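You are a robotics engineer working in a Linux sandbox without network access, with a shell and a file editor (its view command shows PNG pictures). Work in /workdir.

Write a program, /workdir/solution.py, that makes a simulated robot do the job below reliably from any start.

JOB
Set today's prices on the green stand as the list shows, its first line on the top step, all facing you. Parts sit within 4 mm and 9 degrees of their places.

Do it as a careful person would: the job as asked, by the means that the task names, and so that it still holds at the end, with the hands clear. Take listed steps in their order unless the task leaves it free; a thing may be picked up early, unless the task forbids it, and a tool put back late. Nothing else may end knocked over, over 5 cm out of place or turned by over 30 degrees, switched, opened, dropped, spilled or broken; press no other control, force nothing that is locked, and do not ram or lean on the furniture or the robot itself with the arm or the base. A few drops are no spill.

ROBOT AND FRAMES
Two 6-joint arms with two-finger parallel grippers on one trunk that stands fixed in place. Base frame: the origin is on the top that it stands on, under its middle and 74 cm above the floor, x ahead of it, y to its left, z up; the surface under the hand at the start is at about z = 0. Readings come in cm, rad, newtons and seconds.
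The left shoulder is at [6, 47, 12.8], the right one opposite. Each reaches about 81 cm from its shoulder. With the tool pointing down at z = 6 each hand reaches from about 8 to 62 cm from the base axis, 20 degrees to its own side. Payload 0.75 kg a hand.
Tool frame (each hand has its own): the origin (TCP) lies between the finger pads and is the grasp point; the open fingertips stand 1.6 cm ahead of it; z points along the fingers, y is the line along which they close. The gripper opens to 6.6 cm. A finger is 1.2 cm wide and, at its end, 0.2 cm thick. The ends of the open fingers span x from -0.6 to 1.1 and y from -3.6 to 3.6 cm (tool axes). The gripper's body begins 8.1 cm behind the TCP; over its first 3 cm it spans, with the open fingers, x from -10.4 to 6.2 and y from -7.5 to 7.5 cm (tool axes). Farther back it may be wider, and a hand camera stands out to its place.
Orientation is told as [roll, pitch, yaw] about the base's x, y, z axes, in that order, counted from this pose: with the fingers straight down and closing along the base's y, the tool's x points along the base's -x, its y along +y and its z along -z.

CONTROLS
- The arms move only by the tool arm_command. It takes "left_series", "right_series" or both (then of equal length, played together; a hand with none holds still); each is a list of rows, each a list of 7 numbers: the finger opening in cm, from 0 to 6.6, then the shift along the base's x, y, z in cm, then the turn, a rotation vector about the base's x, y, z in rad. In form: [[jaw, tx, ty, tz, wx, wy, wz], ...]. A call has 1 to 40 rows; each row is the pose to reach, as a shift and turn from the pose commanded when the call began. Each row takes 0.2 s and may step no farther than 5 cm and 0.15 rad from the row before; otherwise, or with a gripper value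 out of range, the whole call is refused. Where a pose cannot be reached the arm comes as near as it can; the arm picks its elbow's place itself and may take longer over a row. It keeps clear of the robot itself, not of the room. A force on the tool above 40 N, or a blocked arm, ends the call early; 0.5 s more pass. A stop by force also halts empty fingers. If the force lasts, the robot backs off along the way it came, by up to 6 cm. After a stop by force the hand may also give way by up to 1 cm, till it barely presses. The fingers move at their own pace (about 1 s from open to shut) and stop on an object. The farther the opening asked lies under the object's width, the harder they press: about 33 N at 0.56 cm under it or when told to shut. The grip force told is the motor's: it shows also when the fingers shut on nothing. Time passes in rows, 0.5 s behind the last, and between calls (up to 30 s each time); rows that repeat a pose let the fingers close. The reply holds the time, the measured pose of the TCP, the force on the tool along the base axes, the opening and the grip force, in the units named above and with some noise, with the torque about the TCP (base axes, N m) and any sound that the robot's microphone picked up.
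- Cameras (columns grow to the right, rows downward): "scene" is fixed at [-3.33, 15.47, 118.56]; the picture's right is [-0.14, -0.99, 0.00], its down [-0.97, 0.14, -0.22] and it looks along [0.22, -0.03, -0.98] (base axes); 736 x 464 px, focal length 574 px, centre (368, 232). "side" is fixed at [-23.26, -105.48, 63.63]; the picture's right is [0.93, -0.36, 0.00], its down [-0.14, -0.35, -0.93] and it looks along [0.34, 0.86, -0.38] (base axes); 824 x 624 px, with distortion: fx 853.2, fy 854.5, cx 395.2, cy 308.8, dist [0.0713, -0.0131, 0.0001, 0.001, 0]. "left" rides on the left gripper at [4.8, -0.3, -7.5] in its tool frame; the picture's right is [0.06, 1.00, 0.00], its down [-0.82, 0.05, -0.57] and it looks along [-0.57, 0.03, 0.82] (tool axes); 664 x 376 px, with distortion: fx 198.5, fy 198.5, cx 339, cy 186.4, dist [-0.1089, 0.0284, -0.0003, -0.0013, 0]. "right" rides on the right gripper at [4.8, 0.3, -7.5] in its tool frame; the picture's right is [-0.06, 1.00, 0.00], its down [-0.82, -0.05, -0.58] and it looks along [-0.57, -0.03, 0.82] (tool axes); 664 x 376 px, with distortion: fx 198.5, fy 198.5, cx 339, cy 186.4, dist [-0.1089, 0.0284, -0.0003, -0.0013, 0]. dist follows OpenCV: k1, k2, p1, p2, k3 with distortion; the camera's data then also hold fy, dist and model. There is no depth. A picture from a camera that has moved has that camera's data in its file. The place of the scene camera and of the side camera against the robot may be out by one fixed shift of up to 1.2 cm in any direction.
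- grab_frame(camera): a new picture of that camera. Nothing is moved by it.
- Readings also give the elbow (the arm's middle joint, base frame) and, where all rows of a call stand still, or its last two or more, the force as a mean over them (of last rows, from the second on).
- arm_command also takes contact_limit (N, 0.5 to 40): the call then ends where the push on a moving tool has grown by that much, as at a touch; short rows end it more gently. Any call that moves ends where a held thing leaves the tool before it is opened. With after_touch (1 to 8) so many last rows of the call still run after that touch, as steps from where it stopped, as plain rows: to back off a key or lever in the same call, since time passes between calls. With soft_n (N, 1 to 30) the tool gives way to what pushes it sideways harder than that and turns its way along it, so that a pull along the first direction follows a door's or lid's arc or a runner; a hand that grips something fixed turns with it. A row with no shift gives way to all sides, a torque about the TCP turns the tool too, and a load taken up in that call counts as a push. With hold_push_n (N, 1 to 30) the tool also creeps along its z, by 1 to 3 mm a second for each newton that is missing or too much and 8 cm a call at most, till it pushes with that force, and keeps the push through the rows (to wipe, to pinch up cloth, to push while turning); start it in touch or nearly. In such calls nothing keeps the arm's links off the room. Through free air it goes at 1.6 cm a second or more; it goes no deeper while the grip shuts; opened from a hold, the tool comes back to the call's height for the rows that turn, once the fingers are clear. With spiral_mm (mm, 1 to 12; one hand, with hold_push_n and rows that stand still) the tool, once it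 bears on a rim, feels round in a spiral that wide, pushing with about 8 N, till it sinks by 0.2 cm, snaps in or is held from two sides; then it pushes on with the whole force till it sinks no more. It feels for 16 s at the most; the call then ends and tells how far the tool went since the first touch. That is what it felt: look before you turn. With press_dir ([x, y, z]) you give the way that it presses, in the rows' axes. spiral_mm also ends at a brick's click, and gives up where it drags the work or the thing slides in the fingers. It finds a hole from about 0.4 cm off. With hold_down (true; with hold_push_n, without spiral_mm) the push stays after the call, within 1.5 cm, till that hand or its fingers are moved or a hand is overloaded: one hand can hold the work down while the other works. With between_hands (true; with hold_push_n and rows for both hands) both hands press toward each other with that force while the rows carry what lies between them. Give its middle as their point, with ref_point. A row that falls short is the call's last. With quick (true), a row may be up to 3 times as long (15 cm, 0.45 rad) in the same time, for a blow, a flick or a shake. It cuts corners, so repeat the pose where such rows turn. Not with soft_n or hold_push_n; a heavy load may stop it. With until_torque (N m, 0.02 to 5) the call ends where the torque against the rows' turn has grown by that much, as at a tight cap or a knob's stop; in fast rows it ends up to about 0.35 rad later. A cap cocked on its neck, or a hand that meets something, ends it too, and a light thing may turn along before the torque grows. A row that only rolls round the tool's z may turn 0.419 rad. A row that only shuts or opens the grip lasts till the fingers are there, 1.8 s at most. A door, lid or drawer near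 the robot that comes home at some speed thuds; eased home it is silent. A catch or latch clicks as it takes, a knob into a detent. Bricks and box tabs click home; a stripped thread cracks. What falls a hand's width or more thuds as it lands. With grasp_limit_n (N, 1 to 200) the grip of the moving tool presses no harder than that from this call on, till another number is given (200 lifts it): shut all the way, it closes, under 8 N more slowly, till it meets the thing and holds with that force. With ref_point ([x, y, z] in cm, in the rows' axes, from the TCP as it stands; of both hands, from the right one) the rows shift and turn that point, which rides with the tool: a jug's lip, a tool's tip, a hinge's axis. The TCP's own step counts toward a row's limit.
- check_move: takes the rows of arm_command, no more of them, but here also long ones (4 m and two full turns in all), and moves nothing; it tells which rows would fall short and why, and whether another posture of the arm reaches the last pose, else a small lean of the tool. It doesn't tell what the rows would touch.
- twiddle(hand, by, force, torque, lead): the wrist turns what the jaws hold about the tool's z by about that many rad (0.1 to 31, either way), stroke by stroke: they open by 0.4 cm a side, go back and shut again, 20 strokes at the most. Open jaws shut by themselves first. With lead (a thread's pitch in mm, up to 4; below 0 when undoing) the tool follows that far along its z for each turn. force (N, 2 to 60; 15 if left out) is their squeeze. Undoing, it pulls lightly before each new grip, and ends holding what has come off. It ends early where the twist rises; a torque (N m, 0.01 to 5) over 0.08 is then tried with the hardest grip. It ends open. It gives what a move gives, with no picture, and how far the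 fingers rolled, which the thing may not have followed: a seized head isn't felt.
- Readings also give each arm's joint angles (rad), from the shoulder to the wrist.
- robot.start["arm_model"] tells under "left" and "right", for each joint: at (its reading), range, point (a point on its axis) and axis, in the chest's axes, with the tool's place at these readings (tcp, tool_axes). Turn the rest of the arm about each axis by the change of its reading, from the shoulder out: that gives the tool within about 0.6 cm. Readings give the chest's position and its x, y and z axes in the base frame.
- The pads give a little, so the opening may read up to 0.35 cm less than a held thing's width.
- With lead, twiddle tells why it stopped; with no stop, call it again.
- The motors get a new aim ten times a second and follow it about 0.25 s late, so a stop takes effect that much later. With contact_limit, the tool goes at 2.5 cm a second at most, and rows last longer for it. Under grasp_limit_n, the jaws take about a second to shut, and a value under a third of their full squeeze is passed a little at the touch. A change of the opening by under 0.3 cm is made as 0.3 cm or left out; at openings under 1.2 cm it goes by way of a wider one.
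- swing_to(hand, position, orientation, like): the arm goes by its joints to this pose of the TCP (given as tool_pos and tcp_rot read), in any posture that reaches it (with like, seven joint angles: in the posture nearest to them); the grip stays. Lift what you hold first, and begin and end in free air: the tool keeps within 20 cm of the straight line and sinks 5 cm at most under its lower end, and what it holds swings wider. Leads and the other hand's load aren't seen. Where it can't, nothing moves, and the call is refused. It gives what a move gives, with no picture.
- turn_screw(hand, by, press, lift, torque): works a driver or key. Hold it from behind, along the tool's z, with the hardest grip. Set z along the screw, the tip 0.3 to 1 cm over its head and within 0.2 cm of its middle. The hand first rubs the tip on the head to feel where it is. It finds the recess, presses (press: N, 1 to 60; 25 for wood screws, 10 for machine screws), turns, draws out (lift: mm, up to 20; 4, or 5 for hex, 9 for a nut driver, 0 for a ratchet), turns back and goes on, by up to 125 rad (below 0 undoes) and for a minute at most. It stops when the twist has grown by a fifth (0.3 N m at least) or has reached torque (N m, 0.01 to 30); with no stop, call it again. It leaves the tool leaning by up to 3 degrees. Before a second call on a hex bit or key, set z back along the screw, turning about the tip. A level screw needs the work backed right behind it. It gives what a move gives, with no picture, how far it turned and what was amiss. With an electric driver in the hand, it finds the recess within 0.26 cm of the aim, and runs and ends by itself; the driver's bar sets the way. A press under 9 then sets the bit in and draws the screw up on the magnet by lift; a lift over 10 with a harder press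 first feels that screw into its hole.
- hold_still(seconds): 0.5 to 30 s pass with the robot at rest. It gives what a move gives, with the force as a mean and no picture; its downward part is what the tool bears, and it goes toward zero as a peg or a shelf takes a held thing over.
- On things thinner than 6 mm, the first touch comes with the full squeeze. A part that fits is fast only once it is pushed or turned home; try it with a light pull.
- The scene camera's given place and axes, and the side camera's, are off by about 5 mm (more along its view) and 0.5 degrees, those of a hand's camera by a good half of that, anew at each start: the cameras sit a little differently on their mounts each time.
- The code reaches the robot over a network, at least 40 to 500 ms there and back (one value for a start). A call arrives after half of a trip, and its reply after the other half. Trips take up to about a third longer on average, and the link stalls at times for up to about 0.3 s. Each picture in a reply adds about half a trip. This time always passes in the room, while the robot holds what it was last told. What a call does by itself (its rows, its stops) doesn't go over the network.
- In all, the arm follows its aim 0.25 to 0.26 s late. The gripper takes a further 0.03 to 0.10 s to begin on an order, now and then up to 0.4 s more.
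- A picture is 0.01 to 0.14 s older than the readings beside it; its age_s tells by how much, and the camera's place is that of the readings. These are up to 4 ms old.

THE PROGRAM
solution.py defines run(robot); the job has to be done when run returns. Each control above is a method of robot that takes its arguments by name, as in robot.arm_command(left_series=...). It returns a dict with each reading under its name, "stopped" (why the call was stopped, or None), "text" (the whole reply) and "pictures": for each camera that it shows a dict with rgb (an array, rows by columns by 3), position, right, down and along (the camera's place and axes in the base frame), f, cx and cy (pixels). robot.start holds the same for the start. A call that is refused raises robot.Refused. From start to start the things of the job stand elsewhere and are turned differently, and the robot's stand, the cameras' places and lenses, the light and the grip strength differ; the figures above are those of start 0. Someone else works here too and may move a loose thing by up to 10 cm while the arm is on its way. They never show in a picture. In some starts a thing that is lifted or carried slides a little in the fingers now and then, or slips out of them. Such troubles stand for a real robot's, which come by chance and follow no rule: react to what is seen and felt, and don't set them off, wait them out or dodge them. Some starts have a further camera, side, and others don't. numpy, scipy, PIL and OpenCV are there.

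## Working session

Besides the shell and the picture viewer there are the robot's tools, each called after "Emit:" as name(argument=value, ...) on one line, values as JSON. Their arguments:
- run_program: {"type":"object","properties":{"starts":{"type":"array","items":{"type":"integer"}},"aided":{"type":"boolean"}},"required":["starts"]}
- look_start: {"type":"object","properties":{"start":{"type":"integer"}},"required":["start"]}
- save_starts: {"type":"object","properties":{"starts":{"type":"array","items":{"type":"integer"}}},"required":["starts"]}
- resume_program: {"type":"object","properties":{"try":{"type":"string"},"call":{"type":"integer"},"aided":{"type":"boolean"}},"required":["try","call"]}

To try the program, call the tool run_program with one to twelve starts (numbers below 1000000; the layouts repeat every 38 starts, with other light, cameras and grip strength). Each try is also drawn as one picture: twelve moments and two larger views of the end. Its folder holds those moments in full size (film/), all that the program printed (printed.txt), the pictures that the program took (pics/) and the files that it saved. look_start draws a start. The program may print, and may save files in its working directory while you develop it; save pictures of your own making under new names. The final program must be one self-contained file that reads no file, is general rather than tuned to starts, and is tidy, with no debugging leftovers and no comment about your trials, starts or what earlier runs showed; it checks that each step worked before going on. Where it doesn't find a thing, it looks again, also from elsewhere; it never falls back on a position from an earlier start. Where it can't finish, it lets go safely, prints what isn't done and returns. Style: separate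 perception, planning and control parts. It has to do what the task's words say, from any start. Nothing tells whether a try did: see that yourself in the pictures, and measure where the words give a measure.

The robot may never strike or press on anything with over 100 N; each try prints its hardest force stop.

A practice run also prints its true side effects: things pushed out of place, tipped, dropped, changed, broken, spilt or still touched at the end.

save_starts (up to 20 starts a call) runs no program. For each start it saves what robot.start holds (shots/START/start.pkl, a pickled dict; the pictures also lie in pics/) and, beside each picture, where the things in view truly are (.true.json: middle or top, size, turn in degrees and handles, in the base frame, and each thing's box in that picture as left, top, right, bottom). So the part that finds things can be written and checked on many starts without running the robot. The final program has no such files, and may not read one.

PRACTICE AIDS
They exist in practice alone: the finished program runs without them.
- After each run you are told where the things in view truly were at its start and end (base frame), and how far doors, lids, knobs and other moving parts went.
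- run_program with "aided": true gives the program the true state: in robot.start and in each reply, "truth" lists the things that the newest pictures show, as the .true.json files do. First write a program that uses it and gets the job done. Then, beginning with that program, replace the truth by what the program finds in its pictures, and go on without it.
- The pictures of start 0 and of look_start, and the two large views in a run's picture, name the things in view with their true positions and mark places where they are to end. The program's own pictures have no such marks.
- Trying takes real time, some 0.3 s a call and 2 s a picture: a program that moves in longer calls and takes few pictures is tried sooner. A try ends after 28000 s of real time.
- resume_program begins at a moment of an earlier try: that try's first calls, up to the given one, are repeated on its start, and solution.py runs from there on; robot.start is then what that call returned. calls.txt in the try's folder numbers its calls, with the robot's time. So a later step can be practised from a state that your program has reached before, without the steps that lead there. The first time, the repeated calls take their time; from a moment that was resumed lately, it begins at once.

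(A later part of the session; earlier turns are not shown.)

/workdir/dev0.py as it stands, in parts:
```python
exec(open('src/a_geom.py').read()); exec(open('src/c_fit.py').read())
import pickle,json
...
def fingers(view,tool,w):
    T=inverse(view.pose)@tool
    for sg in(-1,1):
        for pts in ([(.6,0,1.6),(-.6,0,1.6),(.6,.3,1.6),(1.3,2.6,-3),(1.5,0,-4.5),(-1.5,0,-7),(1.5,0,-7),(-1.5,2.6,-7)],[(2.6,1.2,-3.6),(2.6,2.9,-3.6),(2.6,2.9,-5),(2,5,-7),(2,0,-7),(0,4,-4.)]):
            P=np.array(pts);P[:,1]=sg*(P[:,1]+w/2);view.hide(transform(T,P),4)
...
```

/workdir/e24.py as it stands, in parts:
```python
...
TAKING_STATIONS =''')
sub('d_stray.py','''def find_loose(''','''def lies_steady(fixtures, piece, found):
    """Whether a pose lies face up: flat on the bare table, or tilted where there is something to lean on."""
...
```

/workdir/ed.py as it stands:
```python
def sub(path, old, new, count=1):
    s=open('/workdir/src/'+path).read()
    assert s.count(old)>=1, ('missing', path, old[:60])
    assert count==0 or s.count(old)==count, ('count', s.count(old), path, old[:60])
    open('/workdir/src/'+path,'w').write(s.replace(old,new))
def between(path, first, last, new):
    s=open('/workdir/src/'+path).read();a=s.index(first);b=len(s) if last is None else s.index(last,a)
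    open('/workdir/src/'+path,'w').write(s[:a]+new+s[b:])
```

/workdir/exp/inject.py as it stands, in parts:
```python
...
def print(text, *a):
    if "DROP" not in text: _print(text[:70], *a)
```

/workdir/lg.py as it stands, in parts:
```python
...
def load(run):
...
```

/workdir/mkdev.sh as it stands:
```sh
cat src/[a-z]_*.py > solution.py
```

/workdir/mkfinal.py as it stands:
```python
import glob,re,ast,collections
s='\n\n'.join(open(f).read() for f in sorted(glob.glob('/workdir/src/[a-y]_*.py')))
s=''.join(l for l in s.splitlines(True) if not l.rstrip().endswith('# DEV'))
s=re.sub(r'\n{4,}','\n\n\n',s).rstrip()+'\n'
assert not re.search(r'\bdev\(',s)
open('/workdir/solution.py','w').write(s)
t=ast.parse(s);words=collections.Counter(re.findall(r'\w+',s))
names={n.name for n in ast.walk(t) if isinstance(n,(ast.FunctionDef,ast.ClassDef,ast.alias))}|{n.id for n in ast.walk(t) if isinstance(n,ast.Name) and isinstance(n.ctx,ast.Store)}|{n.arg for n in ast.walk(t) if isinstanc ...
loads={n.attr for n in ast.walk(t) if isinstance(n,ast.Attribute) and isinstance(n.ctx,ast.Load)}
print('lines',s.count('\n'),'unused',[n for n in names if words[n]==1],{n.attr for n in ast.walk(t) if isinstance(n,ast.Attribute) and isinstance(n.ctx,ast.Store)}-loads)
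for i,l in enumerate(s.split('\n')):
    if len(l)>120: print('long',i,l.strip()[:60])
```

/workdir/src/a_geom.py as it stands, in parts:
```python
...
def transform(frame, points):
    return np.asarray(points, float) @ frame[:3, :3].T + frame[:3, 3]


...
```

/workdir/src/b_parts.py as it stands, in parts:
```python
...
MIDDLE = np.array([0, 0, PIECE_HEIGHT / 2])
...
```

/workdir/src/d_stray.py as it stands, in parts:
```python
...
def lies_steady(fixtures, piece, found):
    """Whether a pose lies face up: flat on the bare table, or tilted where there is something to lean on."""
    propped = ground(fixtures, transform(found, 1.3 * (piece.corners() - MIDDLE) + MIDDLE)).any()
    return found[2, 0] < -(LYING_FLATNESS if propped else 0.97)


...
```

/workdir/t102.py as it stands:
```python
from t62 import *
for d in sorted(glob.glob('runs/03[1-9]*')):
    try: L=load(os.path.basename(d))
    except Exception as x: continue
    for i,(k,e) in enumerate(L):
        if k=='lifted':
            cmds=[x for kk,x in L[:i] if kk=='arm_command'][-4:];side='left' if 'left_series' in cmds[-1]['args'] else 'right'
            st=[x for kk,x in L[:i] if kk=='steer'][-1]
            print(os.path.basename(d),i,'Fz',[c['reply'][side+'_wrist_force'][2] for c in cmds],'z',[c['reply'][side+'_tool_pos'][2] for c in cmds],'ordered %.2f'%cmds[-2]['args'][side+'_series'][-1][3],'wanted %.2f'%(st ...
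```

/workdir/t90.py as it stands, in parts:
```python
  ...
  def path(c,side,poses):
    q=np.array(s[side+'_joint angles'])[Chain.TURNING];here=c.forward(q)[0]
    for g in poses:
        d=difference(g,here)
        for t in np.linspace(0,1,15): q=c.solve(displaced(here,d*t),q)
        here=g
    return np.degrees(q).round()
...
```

Emit:
run_program(starts=[13,21,17,26,36], aided=true)

```text
start 13: the program ran to its end; ended at 464 s after 265 calls; force stops 0; side effects: none; picture: runs/035_start13/film.png
truly, at the start (base frame, cm): tomato card middle [26.2, 38.5, 5.7], turned -90.0 degrees; number one tile middle [21.0, 31.5, 4.5], turned -90.0 degrees; number two tile middle [15.8, -16.5, 3.3], turned -90.0 degrees; number five tile middle [21.0, 26.5, 4.5], turned -90.0 degrees; aubergine card middle [26.2, -28.5, 5.7], turned -90.0 degrees; number one tile middle [21.0, -16.5, 4.5], turned -90.0 degrees; number four tile middle [15.8, 31.5, 3.3], turned -90.0 degrees; number zero tile middle [15.8, 26.5, 3.3], turned -90.0 degrees; carrot card middle [21.0, 38.5, 4.5], turned -90.0 degrees; number zero tile middle [15.8, -21.5, 3.3], turned -90.0 degrees; number seven tile middle [31.4, -21.5, 6.9], turned -90.0 degrees; number five tile middle [26.2, -16.5, 5.7], turned -90.0 degrees; lime card middle [21.0, -28.5, 4.5], turned -90.0 degrees; number zero tile middle [26.2, -21.5, 5.7], turned -90.0 degrees; number eight tile middle [26.2, 31.5, 5.7], turned -90.0 degrees; number zero tile middle [31.4, -16.5, 6.9], turned -90.0 degrees
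truly, at the end (base frame, cm): tomato card middle [26.2, 38.5, 5.7], turned -90.0 degrees; number one tile middle [21.0, 31.5, 4.5], turned -90.0 degrees; number two tile middle [15.8, -16.5, 3.3], turned -90.0 degrees; number five tile middle [23.6, 21.2, 2.3], turned -178.0 degrees; aubergine card middle [26.2, -28.5, 5.7], turned -90.0 degrees; number one tile middle [21.0, -16.5, 4.5], turned -90.0 degrees; number four tile middle [15.8, 31.5, 3.3], turned -90.0 degrees; number zero tile middle [15.8, 26.5, 3.3], turned -90.0 degrees; carrot card middle [21.0, 38.5, 4.5], turned -90.0 degrees; number zero tile middle [16.2, -5.3, 3.4], turned -90.0 degrees; number seven tile middle [31.4, -21.5, 6.9], turned -90.0 degrees; number five tile middle [26.2, -16.5, 5.7], turned -90.0 degrees; lime card middle [16.2, 13.4, 3.4], turned -90.0 degrees; number zero tile middle [16.1, 5.5, 3.4], turned -90.0 degrees; number eight tile middle [16.2, -0.1, 3.4], turned -90.0 degrees; number zero tile middle [31.4, -16.5, 6.9], turned -90.0 degrees
cpu 107

start 21: the program ran to its end; ended at 725 s after 398 calls; force stops 0; side effects: none; picture: runs/035_start21/film.png
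truly, at the start (base frame, cm): tomato card middle [26.2, 38.5, 5.7], turned -90.0 degrees; number one tile middle [21.0, 31.5, 4.5], turned -90.0 degrees; number two tile middle [15.8, -16.5, 3.3], turned -90.0 degrees; number five tile middle [21.0, 26.5, 4.5], turned -90.0 degrees; aubergine card middle [26.2, -28.5, 5.7], turned -90.0 degrees; number one tile middle [21.0, -16.5, 4.5], turned -90.0 degrees; number four tile middle [15.8, 31.5, 3.3], turned -90.0 degrees; number zero tile middle [15.8, 26.5, 3.3], turned -90.0 degrees; carrot card middle [21.0, 38.5, 4.5], turned -90.0 degrees; number zero tile middle [15.8, -21.5, 3.3], turned -90.0 degrees; number seven tile middle [31.4, -21.5, 6.9], turned -90.0 degrees; number five tile middle [26.2, -16.5, 5.7], turned -90.0 degrees; lime card middle [21.0, -28.5, 4.5], turned -90.0 degrees; number zero tile middle [26.2, -21.5, 5.7], turned -90.0 degrees; number eight tile middle [26.2, 31.5, 5.7], turned -90.0 degrees; number zero tile middle [31.4, -16.5, 6.9], turned -90.0 degrees
truly, at the end (base frame, cm): tomato card middle [26.2, 38.5, 5.7], turned -90.0 degrees; number one tile middle [21.0, 31.5, 4.5], turned -90.0 degrees; number two tile middle [15.8, -16.5, 3.3], turned -90.0 degrees; number five tile middle [21.4, -5.3, 5.6], turned -90.0 degrees; aubergine card middle [26.2, -28.5, 5.7], turned -90.0 degrees; number one tile middle [21.0, -16.5, 4.5], turned -90.0 degrees; number four tile middle [15.8, 31.5, 3.3], turned -90.0 degrees; number zero tile middle [15.8, 26.5, 3.3], turned -90.0 degrees; carrot card middle [21.0, 38.7, 4.5], turned -90.0 degrees; number zero tile middle [16.2, -5.2, 3.4], turned -90.0 degrees; number seven tile middle [44.3, -21.1, 0.3], turned -20.0 degrees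; number five tile middle [26.2, -16.5, 5.7], turned -90.0 degrees; lime card middle [16.2, 13.6, 3.4], turned -90.0 degrees; number zero tile middle [16.2, 5.5, 3.4], turned -90.0 degrees; number eight tile middle [16.2, -0.2, 3.4], turned -90.0 degrees; number zero tile middle [31.4, -16.5, 6.9], turned -90.0 degrees
cpu 167

start 17: the program ran to its end; ended at 699 s after 429 calls; force stops 0; side effects: none; picture: runs/035_start17/film.png
truly, at the start (base frame, cm): tomato card middle [26.2, 38.5, 5.7], turned -90.0 degrees; number one tile middle [21.0, 31.5, 4.5], turned -90.0 degrees; number two tile middle [15.8, -16.5, 3.3], turned -90.0 degrees; number five tile middle [21.0, 26.5, 4.5], turned -90.0 degrees; aubergine card middle [26.2, -28.5, 5.7], turned -90.0 degrees; number one tile middle [21.0, -16.5, 4.5], turned -90.0 degrees; number four tile middle [15.8, 31.5, 3.3], turned -90.0 degrees; number zero tile middle [15.8, 26.5, 3.3], turned -90.0 degrees; carrot card middle [21.0, 38.5, 4.5], turned -90.0 degrees; number zero tile middle [15.8, -21.5, 3.3], turned -90.0 degrees; number seven tile middle [31.4, -21.5, 6.9], turned -90.0 degrees; number five tile middle [26.2, -16.5, 5.7], turned -90.0 degrees; lime card middle [21.0, -28.5, 4.5], turned -90.0 degrees; number zero tile middle [26.2, -21.5, 5.7], turned -90.0 degrees; number eight tile middle [26.2, 31.5, 5.7], turned -90.0 degrees; number zero tile middle [31.4, -16.5, 6.9], turned -90.0 degrees
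truly, at the end (base frame, cm): tomato card middle [26.2, 38.5, 5.7], turned -90.0 degrees; number one tile middle [21.0, 31.5, 4.5], turned -90.0 degrees; number two tile middle [15.8, -16.6, 3.3], turned -90.0 degrees; number five tile middle [21.4, -5.4, 5.6], turned -90.0 degrees; aubergine card middle [26.2, -28.5, 5.7], turned -90.0 degrees; number one tile middle [21.0, -16.5, 4.5], turned -90.0 degrees; number four tile middle [15.8, 31.5, 3.3], turned -90.0 degrees; number zero tile middle [15.8, 26.5, 3.3], turned -90.0 degrees; carrot card middle [21.0, 38.7, 4.5], turned -90.0 degrees; number zero tile middle [16.1, -5.3, 3.4], turned -90.0 degrees; number seven tile middle [28.9, -12.6, 2.0], turned -84.0 degrees; number five tile middle [26.2, -16.5, 5.7], turned -90.0 degrees; lime card middle [16.2, 13.5, 3.4], turned -90.0 degrees; number zero tile middle [16.2, 5.5, 3.4], turned -90.0 degrees; number eight tile middle [16.2, 0.0, 3.4], turned -90.0 degrees; number zero tile middle [31.4, -16.5, 6.9], turned -90.0 degrees
cpu 145

start 26: the program ran to its end; ended at 1781 s after 887 calls; force stops 0; side effects: none; picture: runs/035_start26/film.png
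truly, at the start (base frame, cm): tomato card middle [26.2, 33.5, 5.7], turned -90.0 degrees; number one tile middle [21.0, 26.5, 4.5], turned -90.0 degrees; number two tile middle [15.8, -21.5, 3.3], turned -90.0 degrees; number five tile middle [21.0, 21.5, 4.5], turned -90.0 degrees; aubergine card middle [26.2, -33.5, 5.7], turned -90.0 degrees; number one tile middle [21.0, -21.5, 4.5], turned -90.0 degrees; number four tile middle [15.8, 26.5, 3.3], turned -90.0 degrees; number zero tile middle [15.8, 21.5, 3.3], turned -90.0 degrees; carrot card middle [21.0, 33.5, 4.5], turned -90.0 degrees; number zero tile middle [15.8, -26.5, 3.3], turned -90.0 degrees; number seven tile middle [31.4, -26.5, 6.9], turned -90.0 degrees; number five tile middle [26.2, -21.5, 5.7], turned -90.0 degrees; lime card middle [21.0, -33.5, 4.5], turned -90.0 degrees; number zero tile middle [26.2, -26.5, 5.7], turned -90.0 degrees; number eight tile middle [26.2, 26.5, 5.7], turned -90.0 degrees; number zero tile middle [31.4, -21.5, 6.9], turned -90.0 degrees
truly, at the end (base frame, cm): tomato card middle [26.2, 33.5, 5.7], turned -90.0 degrees; number one tile middle [20.8, 26.5, 4.5], turned -90.0 degrees; number two tile middle [15.8, -21.5, 3.3], turned -90.0 degrees; number five tile middle [21.4, -10.3, 5.6], turned -90.0 degrees; aubergine card middle [26.6, 8.5, 7.8], turned -90.0 degrees; number one tile middle [26.6, 0.4, 7.8], turned -90.0 degrees; number four tile middle [26.6, -5.1, 7.8], turned -90.0 degrees; number zero tile middle [21.4, 0.6, 5.6], turned -90.0 degrees; carrot card middle [21.4, 8.5, 5.6], turned -90.0 degrees; number zero tile middle [16.2, -10.3, 3.4], turned -90.0 degrees; number seven tile middle [21.4, -5.2, 5.6], turned -90.0 degrees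; number five tile middle [26.2, -21.5, 5.7], turned -90.0 degrees; lime card middle [16.2, 8.4, 3.4], turned -90.0 degrees; number zero tile middle [16.2, 0.5, 3.4], turned -90.0 degrees; number eight tile middle [16.2, -5.0, 3.4], turned -90.0 degrees; number zero tile middle [31.0, -27.6, 7.0], turned -20.0 degrees
cpu 304

start 36: the program ran to its end; ended at 235 s after 135 calls; force stops 0; side effects: none; picture: runs/035_start36/film.png
truly, at the start (base frame, cm): tomato card middle [26.2, 43.5, 5.7], turned -90.0 degrees; number one tile middle [21.0, 36.5, 4.5], turned -90.0 degrees; number two tile middle [15.8, -11.5, 3.3], turned -90.0 degrees; number five tile middle [21.0, 31.5, 4.5], turned -90.0 degrees; aubergine card middle [26.2, -23.5, 5.7], turned -90.0 degrees; number one tile middle [21.0, -11.5, 4.5], turned -90.0 degrees; number four tile middle [15.8, 36.5, 3.3], turned -90.0 degrees; number zero tile middle [15.8, 31.5, 3.3], turned -90.0 degrees; carrot card middle [21.0, 43.5, 4.5], turned -90.0 degrees; number zero tile middle [15.8, -16.5, 3.3], turned -90.0 degrees; number seven tile middle [31.4, -16.5, 6.9], turned -90.0 degrees; number five tile middle [26.2, -11.5, 5.7], turned -90.0 degrees; lime card middle [21.0, -23.5, 4.5], turned -90.0 degrees; number zero tile middle [26.2, -16.5, 5.7], turned -90.0 degrees; number eight tile middle [26.2, 36.5, 5.7], turned -90.0 degrees; number zero tile middle [31.4, -11.5, 6.9], turned -90.0 degrees
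truly, at the end (base frame, cm): tomato card middle [26.2, 43.5, 5.7], turned -90.0 degrees; number one tile middle [21.0, 36.5, 4.5], turned -90.0 degrees; number two tile middle [15.4, -11.5, 3.3], turned -90.0 degrees; number five tile middle [21.0, 31.5, 4.5], turned -90.0 degrees; aubergine card middle [26.2, -23.5, 5.7], turned -90.0 degrees; number one tile middle [21.0, -11.5, 4.5], turned -90.0 degrees; number four tile middle [15.8, 36.5, 3.3], turned -90.0 degrees; number zero tile middle [15.8, 31.5, 3.3], turned -90.0 degrees; carrot card middle [21.0, 43.5, 4.5], turned -90.0 degrees; number zero tile middle [2.9, -8.8, 0.3], turned 117.0 degrees; number seven tile middle [31.4, -16.5, 6.9], turned -90.0 degrees; number five tile middle [26.2, -11.5, 5.7], turned -90.0 degrees; lime card middle [16.2, 18.5, 3.4], turned -90.0 degrees; number zero tile middle [16.2, 10.5, 3.4], turned -90.0 degrees; number eight tile middle [26.2, 36.5, 5.7], turned -90.0 degrees; number zero tile middle [31.4, -11.5, 6.9], turned -90.0 degrees
cpu 58
```

```bash
cd /workdir && python lo.py 035 | cut -c1-300; python lo.py 032_start5 | cut -c1-200; python - <<'EOF'
import sys;sys.path.insert(0,'/workdir')
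from t62 import *
for r in ('035_start21','035_start17','035_start13'):
    L=load(r);j=[i for i,(k,e) in enumerate(L) if k=='DROP'][-1]
    print(r)
    for i in range(j,len(L)):
        k,e=L[i]
        if k=='lying':
            cs=[x for kk,x in L[max(j,i-200):i] if kk=='cand'][-54:];b=max(cs,key=lambda c:c['score'])
            print('  ',i,'spot',e['spot'].round(1),'views',e['views'],'%.2f'%e['score'],e['centre'],'best %.2f'%b['score'],transform(b['found'],MIDDLE).round(1),b['found'][:3,0].round(2))
        if k=='trouble': print('  ',i,e['text'])
EOF
python t102.py | grep 035
```

```text
035_start13 
 DROP [piece has left the right hand] L0.75 L1.00 L1.01 
  up@1122 r4.0 [ 13. -20.   2.] z[ 0.2  0.  -1. ] e3.9 e3.9 e3.9 TAKEN@1223 S0.86 
 DROP [piece has left the left hand] L0.75 L0.75 L0.75 L0.75 [lost piece is not to be seen]
035_start17 
 DROP [piece has left the right hand] L1.06 L1.02 
  up@1012 r4.0 [ 14. -11.   2.] z[ 0.  0. -1.] e3.9 e3.9 e3.9 1087:1.03/0.6 TAKEN@1111 S0.88 
 DROP [piece has left the left hand] L0.75 L0.75 S0.75 [left camera does not find the left rack] [left camera does not find the left rack] S0.92 S0.92 
 DROP [piece has left the right hand] L0.75 L0.75 L0.75 L0.75 [lost piece is not to be seen]
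035_start21 
 DROP [piece has left the left hand] L0.75 L0.75 L0.97 L0.91 S0.90 
 DROP [piece has left the right hand] L1.00 L0.98 
  up@2111 r4.0 [16. -8.  4.] z[ 0.  0. -1.] e3.9 e3.9 TAKEN@2188 S0.89 
 DROP [piece has left the left hand] L0.75 S1.00 S0.90 
 DROP [piece has left the right hand] L0.75 L0.75 L0.75 L0.75 [lost piece is not to be seen]
035_start26 
 DROP [piece has left the left hand] S0.75 S0.88 
 DROP [piece has left the left hand] L0.75 L0.75 L0.82 L0.85 S0.87 
 DROP [piece has left the right hand] L0.92 L0.98 
  up@2365 r4.0 [ 35. -16.   2.] z[-0.3  0.  -1. ] 2369:1.00/0.7 e3.9 e3.9 e3.9 TAKEN@2466 S0.83 
 DROP [piece has left the left hand] L0.75 S0.84 S0.77 S0.82 S0.80 
 DROP [piece has left the right hand] S0.73 S0.81 
 DROP [piece has left the left hand] L0.75 L0.90 L0.98 
  up@4123 l4.0 [21. 21.  5.] z[ 0.1  0.2 -1. ] 4127:0.91/1.8 e3.9 e3.9 e3.9 4209:1.02/0.8 TAKEN@4238 S0.87 
 DROP [piece has left the right hand] L0.75 L0.75 L0.86 L0.85 S0.86 
 DROP [piece has left the right hand] L0.75 L0.75 L0.75 L0.75 [lost piece is not to be seen]
035_start36 
 DROP [piece has left the right hand] L0.75 L0.75 L0.75 L0.75 [lost piece is not to be seen]
032_start5 
 DROP [piece has left the left hand] L0.56 S0.93 S0.83 
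 DROP [piece has left the right hand] L0.69 L0.92 L1.02 
  up@660 r [ 38. -15.   2.] z[-0.2  0.  -1. ] [right camera does not find the right rac] L1.02 L1.03 
  up@728 r [ 37. -14.   2.] z[-0. -0. -1.] e3.9 e3.9 805:0.86/1.0 e3.9 829:0.85/0.9 843:0.69/0.1 TAKEN@853 S0.84 
 DROP [piece has left the left hand] L0.65 L0.70 L0.85 L0.82 
  up@1019 l [18. 22.  4.] z[-0.   0.4 -0.9] 1030:0.84/0.7 1037:0.76/0.6 e3.9 e3.9 1090:0.69/0.7 1097:0.66/0.0 1104:0.64/0.1 TAKEN@1114 S0.85
035_start21
   2740 the piece has left the right hand
   3027 spot [ 26.4 -10.6  15.4] views 4 0.75 None best 0.81 [21.2 -3.9  6.3] [ 1.   -0.    0.06]
   3287 spot [ 31.1 -21.3   3.9] views 4 0.75 None best 0.76 [ 33.8 -25.    3.2] [ 0.99 -0.06  0.11]
   3547 spot [ 26.8 -15.9   9.7] views 4 0.75 None best 0.78 [20.9 -7.2  7.5] [0.99 0.11 0.05]
   3831 spot [ 36.4 -10.6  15.4] views 4 0.75 None best 0.81 [ 34.3 -17.7   3.8] [0.98 0.08 0.18]
   3832 the lost piece is not to be seen
035_start17
   2081 the piece has left the right hand
   2368 spot [25.7 -6.  15.4] views 4 0.75 None best 0.80 [17.7 -4.7  4.3] [1.   0.01 0.  ]
   2644 spot [ 32.9 -22.4   3.9] views 4 0.75 None best 0.77 [ 36.  -26.8   2.1] [0.99 0.01 0.11]
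   2912 spot [ 27.3 -14.2   9.6] views 4 0.75 None best 0.74 [ 32.5 -17.5   7.6] [ 1.   -0.02  0.09]
   3204 spot [35.7 -6.  15.4] views 4 0.75 None best 0.85 [38.2  3.8  3.1] [ 1.   -0.05  0.06]
   3205 the lost piece is not to be seen
035_start13
   1329 the piece has left the left hand
   1624 spot [22.3 13.9 12.4] views 4 0.75 None best 0.74 [17.3 14.   4.1] [ 1.   -0.04  0.03]
   1892 spot [22.  27.1  1.5] views 4 0.75 None best 0.68 [26.9 26.   5.9] [ 1.   -0.03  0.06]
   2136 spot [20.1 20.5  6.9] views 4 0.75 None best 0.76 [17.3 14.9  4.3] [1.   0.01 0.01]
   2404 spot [32.3 13.9 12.4] views 4 0.75 None best 0.64 [36.2 16.   2.1] [0.91 0.37 0.17]
   2405 the lost piece is not to be seen
035_start13 1151 Fz [0.9, 1.3, 0.8, 2.6] z [2.84, 2.58, 2.22, 2.22] ordered -0.32 wanted -1.30 open 3.89 left 0.28
035_start17 1039 Fz [3.2, 3.9, 7.6, 14.4] z [2.17, 2.11, 1.95, 1.96] ordered -0.35 wanted -1.36 open 3.94 left -0.22
035_start21 2140 Fz [0.2, 1.8, 6.7, 6.7] z [3.45, 3.46, 3.45, 3.43] ordered -0.36 wanted -1.43 open 3.88 left 0.00
035_start26 2394 Fz [2.3, 2.9, 12.1, 14.9] z [1.9, 1.77, 1.66, 1.65] ordered -0.33 wanted -1.27 open 3.9 left -0.13
035_start26 4157 Fz [-0.2, 4.5, 12.9, 18.7] z [4.62, 4.45, 4.45, 4.43] ordered -0.24 wanted -1.03 open 3.9 left -0.10
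```

```bash
cd /workdir && python - <<'EOF'
from ed import *
sub('d_stray.py','if propped else 0.97)','if propped else 0.93)')
EOF
sh mkdev.sh && python -c "import ast;ast.parse(open('/workdir/solution.py').read())"
```

```text
(no output)
```

Emit:
run_program(starts=[566,202,500], aided=true)

```text
start 566: the program ran to its end; ended at 945 s after 552 calls; force stops 0; side effects: none; picture: runs/036_start566/film.png
truly, at the start (base frame, cm): tomato card middle [26.2, 38.5, 5.7], turned -90.0 degrees; number one tile middle [21.0, 31.5, 4.5], turned -90.0 degrees; number two tile middle [15.8, -16.5, 3.3], turned -90.0 degrees; number five tile middle [21.0, 26.5, 4.5], turned -90.0 degrees; aubergine card middle [26.2, -28.5, 5.7], turned -90.0 degrees; number one tile middle [21.0, -16.5, 4.5], turned -90.0 degrees; number four tile middle [15.8, 31.5, 3.3], turned -90.0 degrees; number zero tile middle [15.8, 26.5, 3.3], turned -90.0 degrees; carrot card middle [21.0, 38.5, 4.5], turned -90.0 degrees; number zero tile middle [15.8, -21.5, 3.3], turned -90.0 degrees; number seven tile middle [31.4, -21.5, 6.9], turned -90.0 degrees; number five tile middle [26.2, -16.5, 5.7], turned -90.0 degrees; lime card middle [21.0, -28.5, 4.5], turned -90.0 degrees; number zero tile middle [26.2, -21.5, 5.7], turned -90.0 degrees; number eight tile middle [26.2, 31.5, 5.7], turned -90.0 degrees; number zero tile middle [31.4, -16.5, 6.9], turned -90.0 degrees
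truly, at the end (base frame, cm): tomato card middle [31.8, 13.5, 10.0], turned -90.0 degrees; number one tile middle [31.8, 5.5, 10.0], turned -90.0 degrees; number two tile middle [31.8, -0.1, 10.0], turned -90.0 degrees; number five tile middle [21.5, -5.3, 5.6], turned -90.0 degrees; aubergine card middle [26.6, 13.5, 7.8], turned -90.0 degrees; number one tile middle [26.6, 5.4, 7.8], turned -90.0 degrees; number four tile middle [26.6, -0.1, 7.8], turned -90.0 degrees; number zero tile middle [21.4, 5.6, 5.6], turned -90.0 degrees; carrot card middle [21.4, 13.6, 5.6], turned -90.0 degrees; number zero tile middle [16.2, -5.3, 3.4], turned -90.0 degrees; number seven tile middle [21.3, -0.1, 5.6], turned -90.0 degrees; number five tile middle [31.8, -5.4, 10.0], turned -90.0 degrees; lime card middle [16.2, 13.6, 3.4], turned -90.0 degrees; number zero tile middle [16.2, 5.5, 3.4], turned -90.0 degrees; number eight tile middle [16.2, -0.1, 3.4], turned -90.0 degrees; number zero tile middle [26.6, -5.4, 7.8], turned -90.0 degrees
The prices are set.
cpu 45

start 202: the program ran to its end; ended at 811 s after 515 calls; force stops 0; side effects: none; picture: runs/036_start202/film.png
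truly, at the start (base frame, cm): tomato card middle [26.2, 38.5, 5.7], turned -90.0 degrees; number one tile middle [21.0, 31.5, 4.5], turned -90.0 degrees; number two tile middle [15.8, -16.5, 3.3], turned -90.0 degrees; number five tile middle [21.0, 26.5, 4.5], turned -90.0 degrees; aubergine card middle [26.2, -28.5, 5.7], turned -90.0 degrees; number one tile middle [21.0, -16.5, 4.5], turned -90.0 degrees; number four tile middle [15.8, 31.5, 3.3], turned -90.0 degrees; number zero tile middle [15.8, 26.5, 3.3], turned -90.0 degrees; carrot card middle [21.0, 38.5, 4.5], turned -90.0 degrees; number zero tile middle [15.8, -21.5, 3.3], turned -90.0 degrees; number seven tile middle [31.4, -21.5, 6.9], turned -90.0 degrees; number five tile middle [26.2, -16.5, 5.7], turned -90.0 degrees; lime card middle [21.0, -28.5, 4.5], turned -90.0 degrees; number zero tile middle [26.2, -21.5, 5.7], turned -90.0 degrees; number eight tile middle [26.2, 31.5, 5.7], turned -90.0 degrees; number zero tile middle [31.4, -16.5, 6.9], turned -90.0 degrees
truly, at the end (base frame, cm): tomato card middle [31.8, 13.6, 10.0], turned -90.0 degrees; number one tile middle [31.8, 5.5, 10.0], turned -90.0 degrees; number two tile middle [31.8, -0.2, 10.0], turned -90.0 degrees; number five tile middle [21.3, -5.2, 5.6], turned -90.0 degrees; aubergine card middle [26.6, 13.5, 7.8], turned -90.0 degrees; number one tile middle [26.6, 5.5, 7.8], turned -90.0 degrees; number four tile middle [26.6, 0.0, 7.8], turned -90.0 degrees; number zero tile middle [21.4, 5.6, 5.6], turned -90.0 degrees; carrot card middle [21.4, 13.6, 5.6], turned -90.0 degrees; number zero tile middle [16.2, -5.3, 3.4], turned -90.0 degrees; number seven tile middle [21.4, -0.2, 5.6], turned -90.0 degrees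; number five tile middle [31.7, -5.2, 10.0], turned -90.0 degrees; lime card middle [16.2, 13.5, 3.4], turned -90.0 degrees; number zero tile middle [16.2, 5.5, 3.4], turned -90.0 degrees; number eight tile middle [16.2, 0.0, 3.4], turned -90.0 degrees; number zero tile middle [26.6, -5.3, 7.8], turned -90.0 degrees
The prices are set.
cpu 42

start 500: the program ran to its end; ended at 904 s after 538 calls; force stops 0; side effects: none; picture: runs/036_start500/film.png
truly, at the start (base frame, cm): tomato card middle [26.2, 38.5, 5.7], turned -90.0 degrees; number one tile middle [21.0, 31.5, 4.5], turned -90.0 degrees; number two tile middle [15.8, -16.5, 3.3], turned -90.0 degrees; number five tile middle [21.0, 26.5, 4.5], turned -90.0 degrees; aubergine card middle [26.2, -28.5, 5.7], turned -90.0 degrees; number one tile middle [21.0, -16.5, 4.5], turned -90.0 degrees; number four tile middle [15.8, 31.5, 3.3], turned -90.0 degrees; number zero tile middle [15.8, 26.5, 3.3], turned -90.0 degrees; carrot card middle [21.0, 38.5, 4.5], turned -90.0 degrees; number zero tile middle [15.8, -21.5, 3.3], turned -90.0 degrees; number seven tile middle [31.4, -21.5, 6.9], turned -90.0 degrees; number five tile middle [26.2, -16.5, 5.7], turned -90.0 degrees; lime card middle [21.0, -28.5, 4.5], turned -90.0 degrees; number zero tile middle [26.2, -21.5, 5.7], turned -90.0 degrees; number eight tile middle [26.2, 31.5, 5.7], turned -90.0 degrees; number zero tile middle [31.4, -16.5, 6.9], turned -90.0 degrees
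truly, at the end (base frame, cm): tomato card middle [31.8, 13.5, 10.0], turned -90.0 degrees; number one tile middle [31.8, 5.5, 10.0], turned -90.0 degrees; number two tile middle [31.8, 0.0, 10.0], turned -90.0 degrees; number five tile middle [21.4, -5.2, 5.6], turned -90.0 degrees; aubergine card middle [26.6, 13.5, 7.8], turned -90.0 degrees; number one tile middle [26.7, 5.5, 7.8], turned -90.0 degrees; number four tile middle [26.6, 0.0, 7.8], turned -90.0 degrees; number zero tile middle [21.4, 5.6, 5.6], turned -90.0 degrees; carrot card middle [21.4, 13.6, 5.6], turned -90.0 degrees; number zero tile middle [16.2, -5.3, 3.4], turned -90.0 degrees; number seven tile middle [21.3, -0.1, 5.6], turned -90.0 degrees; number five tile middle [31.8, -5.3, 10.0], turned -90.0 degrees; lime card middle [16.2, 13.5, 3.4], turned -90.0 degrees; number zero tile middle [16.2, 5.4, 3.4], turned -90.0 degrees; number eight tile middle [16.1, 0.0, 3.4], turned -90.0 degrees; number zero tile middle [26.5, -5.4, 7.8], turned -90.0 degrees
The prices are set.
cpu 45
```

```bash
cd /workdir && python lo.py 036 | cut -c1-300; python mkfinal.py && cp solution.py final_v4.py && rm -rf src_v4 && cp -r src src_v4 && sed -n 1,30p solution.py && grep -n -i -E "open\(|pickle|truth|DEV|start [0-9]|trial|earlier" solution.py | head
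```

```text
036_start202 
036_start500 
036_start566 
lines 2027 unused ['__str__', 'numpy', 'run'] set()
"""Sets the prices of the list on the green stand.

The fixed cameras find the stand and the two racks; the list, the tiles and the cards are read from
pictures. Each piece is then pinched by its faces and lowered into its slot, while the hand's own camera
measures the hand against the rack or the stand, and the piece against the fingers.
"""

import contextlib
import copy
import itertools

import cv2
import numpy as np
from scipy.ndimage import gaussian_filter1d, maximum_filter1d
from scipy.optimize import linear_sum_assignment
from scipy.spatial.transform import Rotation


# =============================================================================
# Geometry (cm, rad; a pose is a 4 x 4 matrix)
# =============================================================================

def turn(vector):
    return Rotation.from_rotvec(vector).as_matrix()


def turn_vector(matrix):
    return Rotation.from_matrix(matrix).as_rotvec()
```

```bash
cd /workdir && python - <<'EOF'
from ed import *
sub('a_geom.py','''measures the hand against the rack or the stand, and the piece against the fingers.
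''','''measures the hand against the rack or the stand, and the piece against the fingers. A piece that slips
out is searched for and taken up again; if it lies flat, one hand lifts it and passes it to the other.
''')
EOF
python mkfinal.py && cp solution.py final_v4.py && rm -rf src_v4 && cp -r src src_v4 && python -c "
import importlib.util as u
s=u.spec_from_file_location('s','/workdir/solution.py');m=u.module_from_spec(s);s.loader.exec_module(m);print('imports ok')"
```

```text
lines 2028 unused ['__str__', 'run', 'numpy'] set()
imports ok
```

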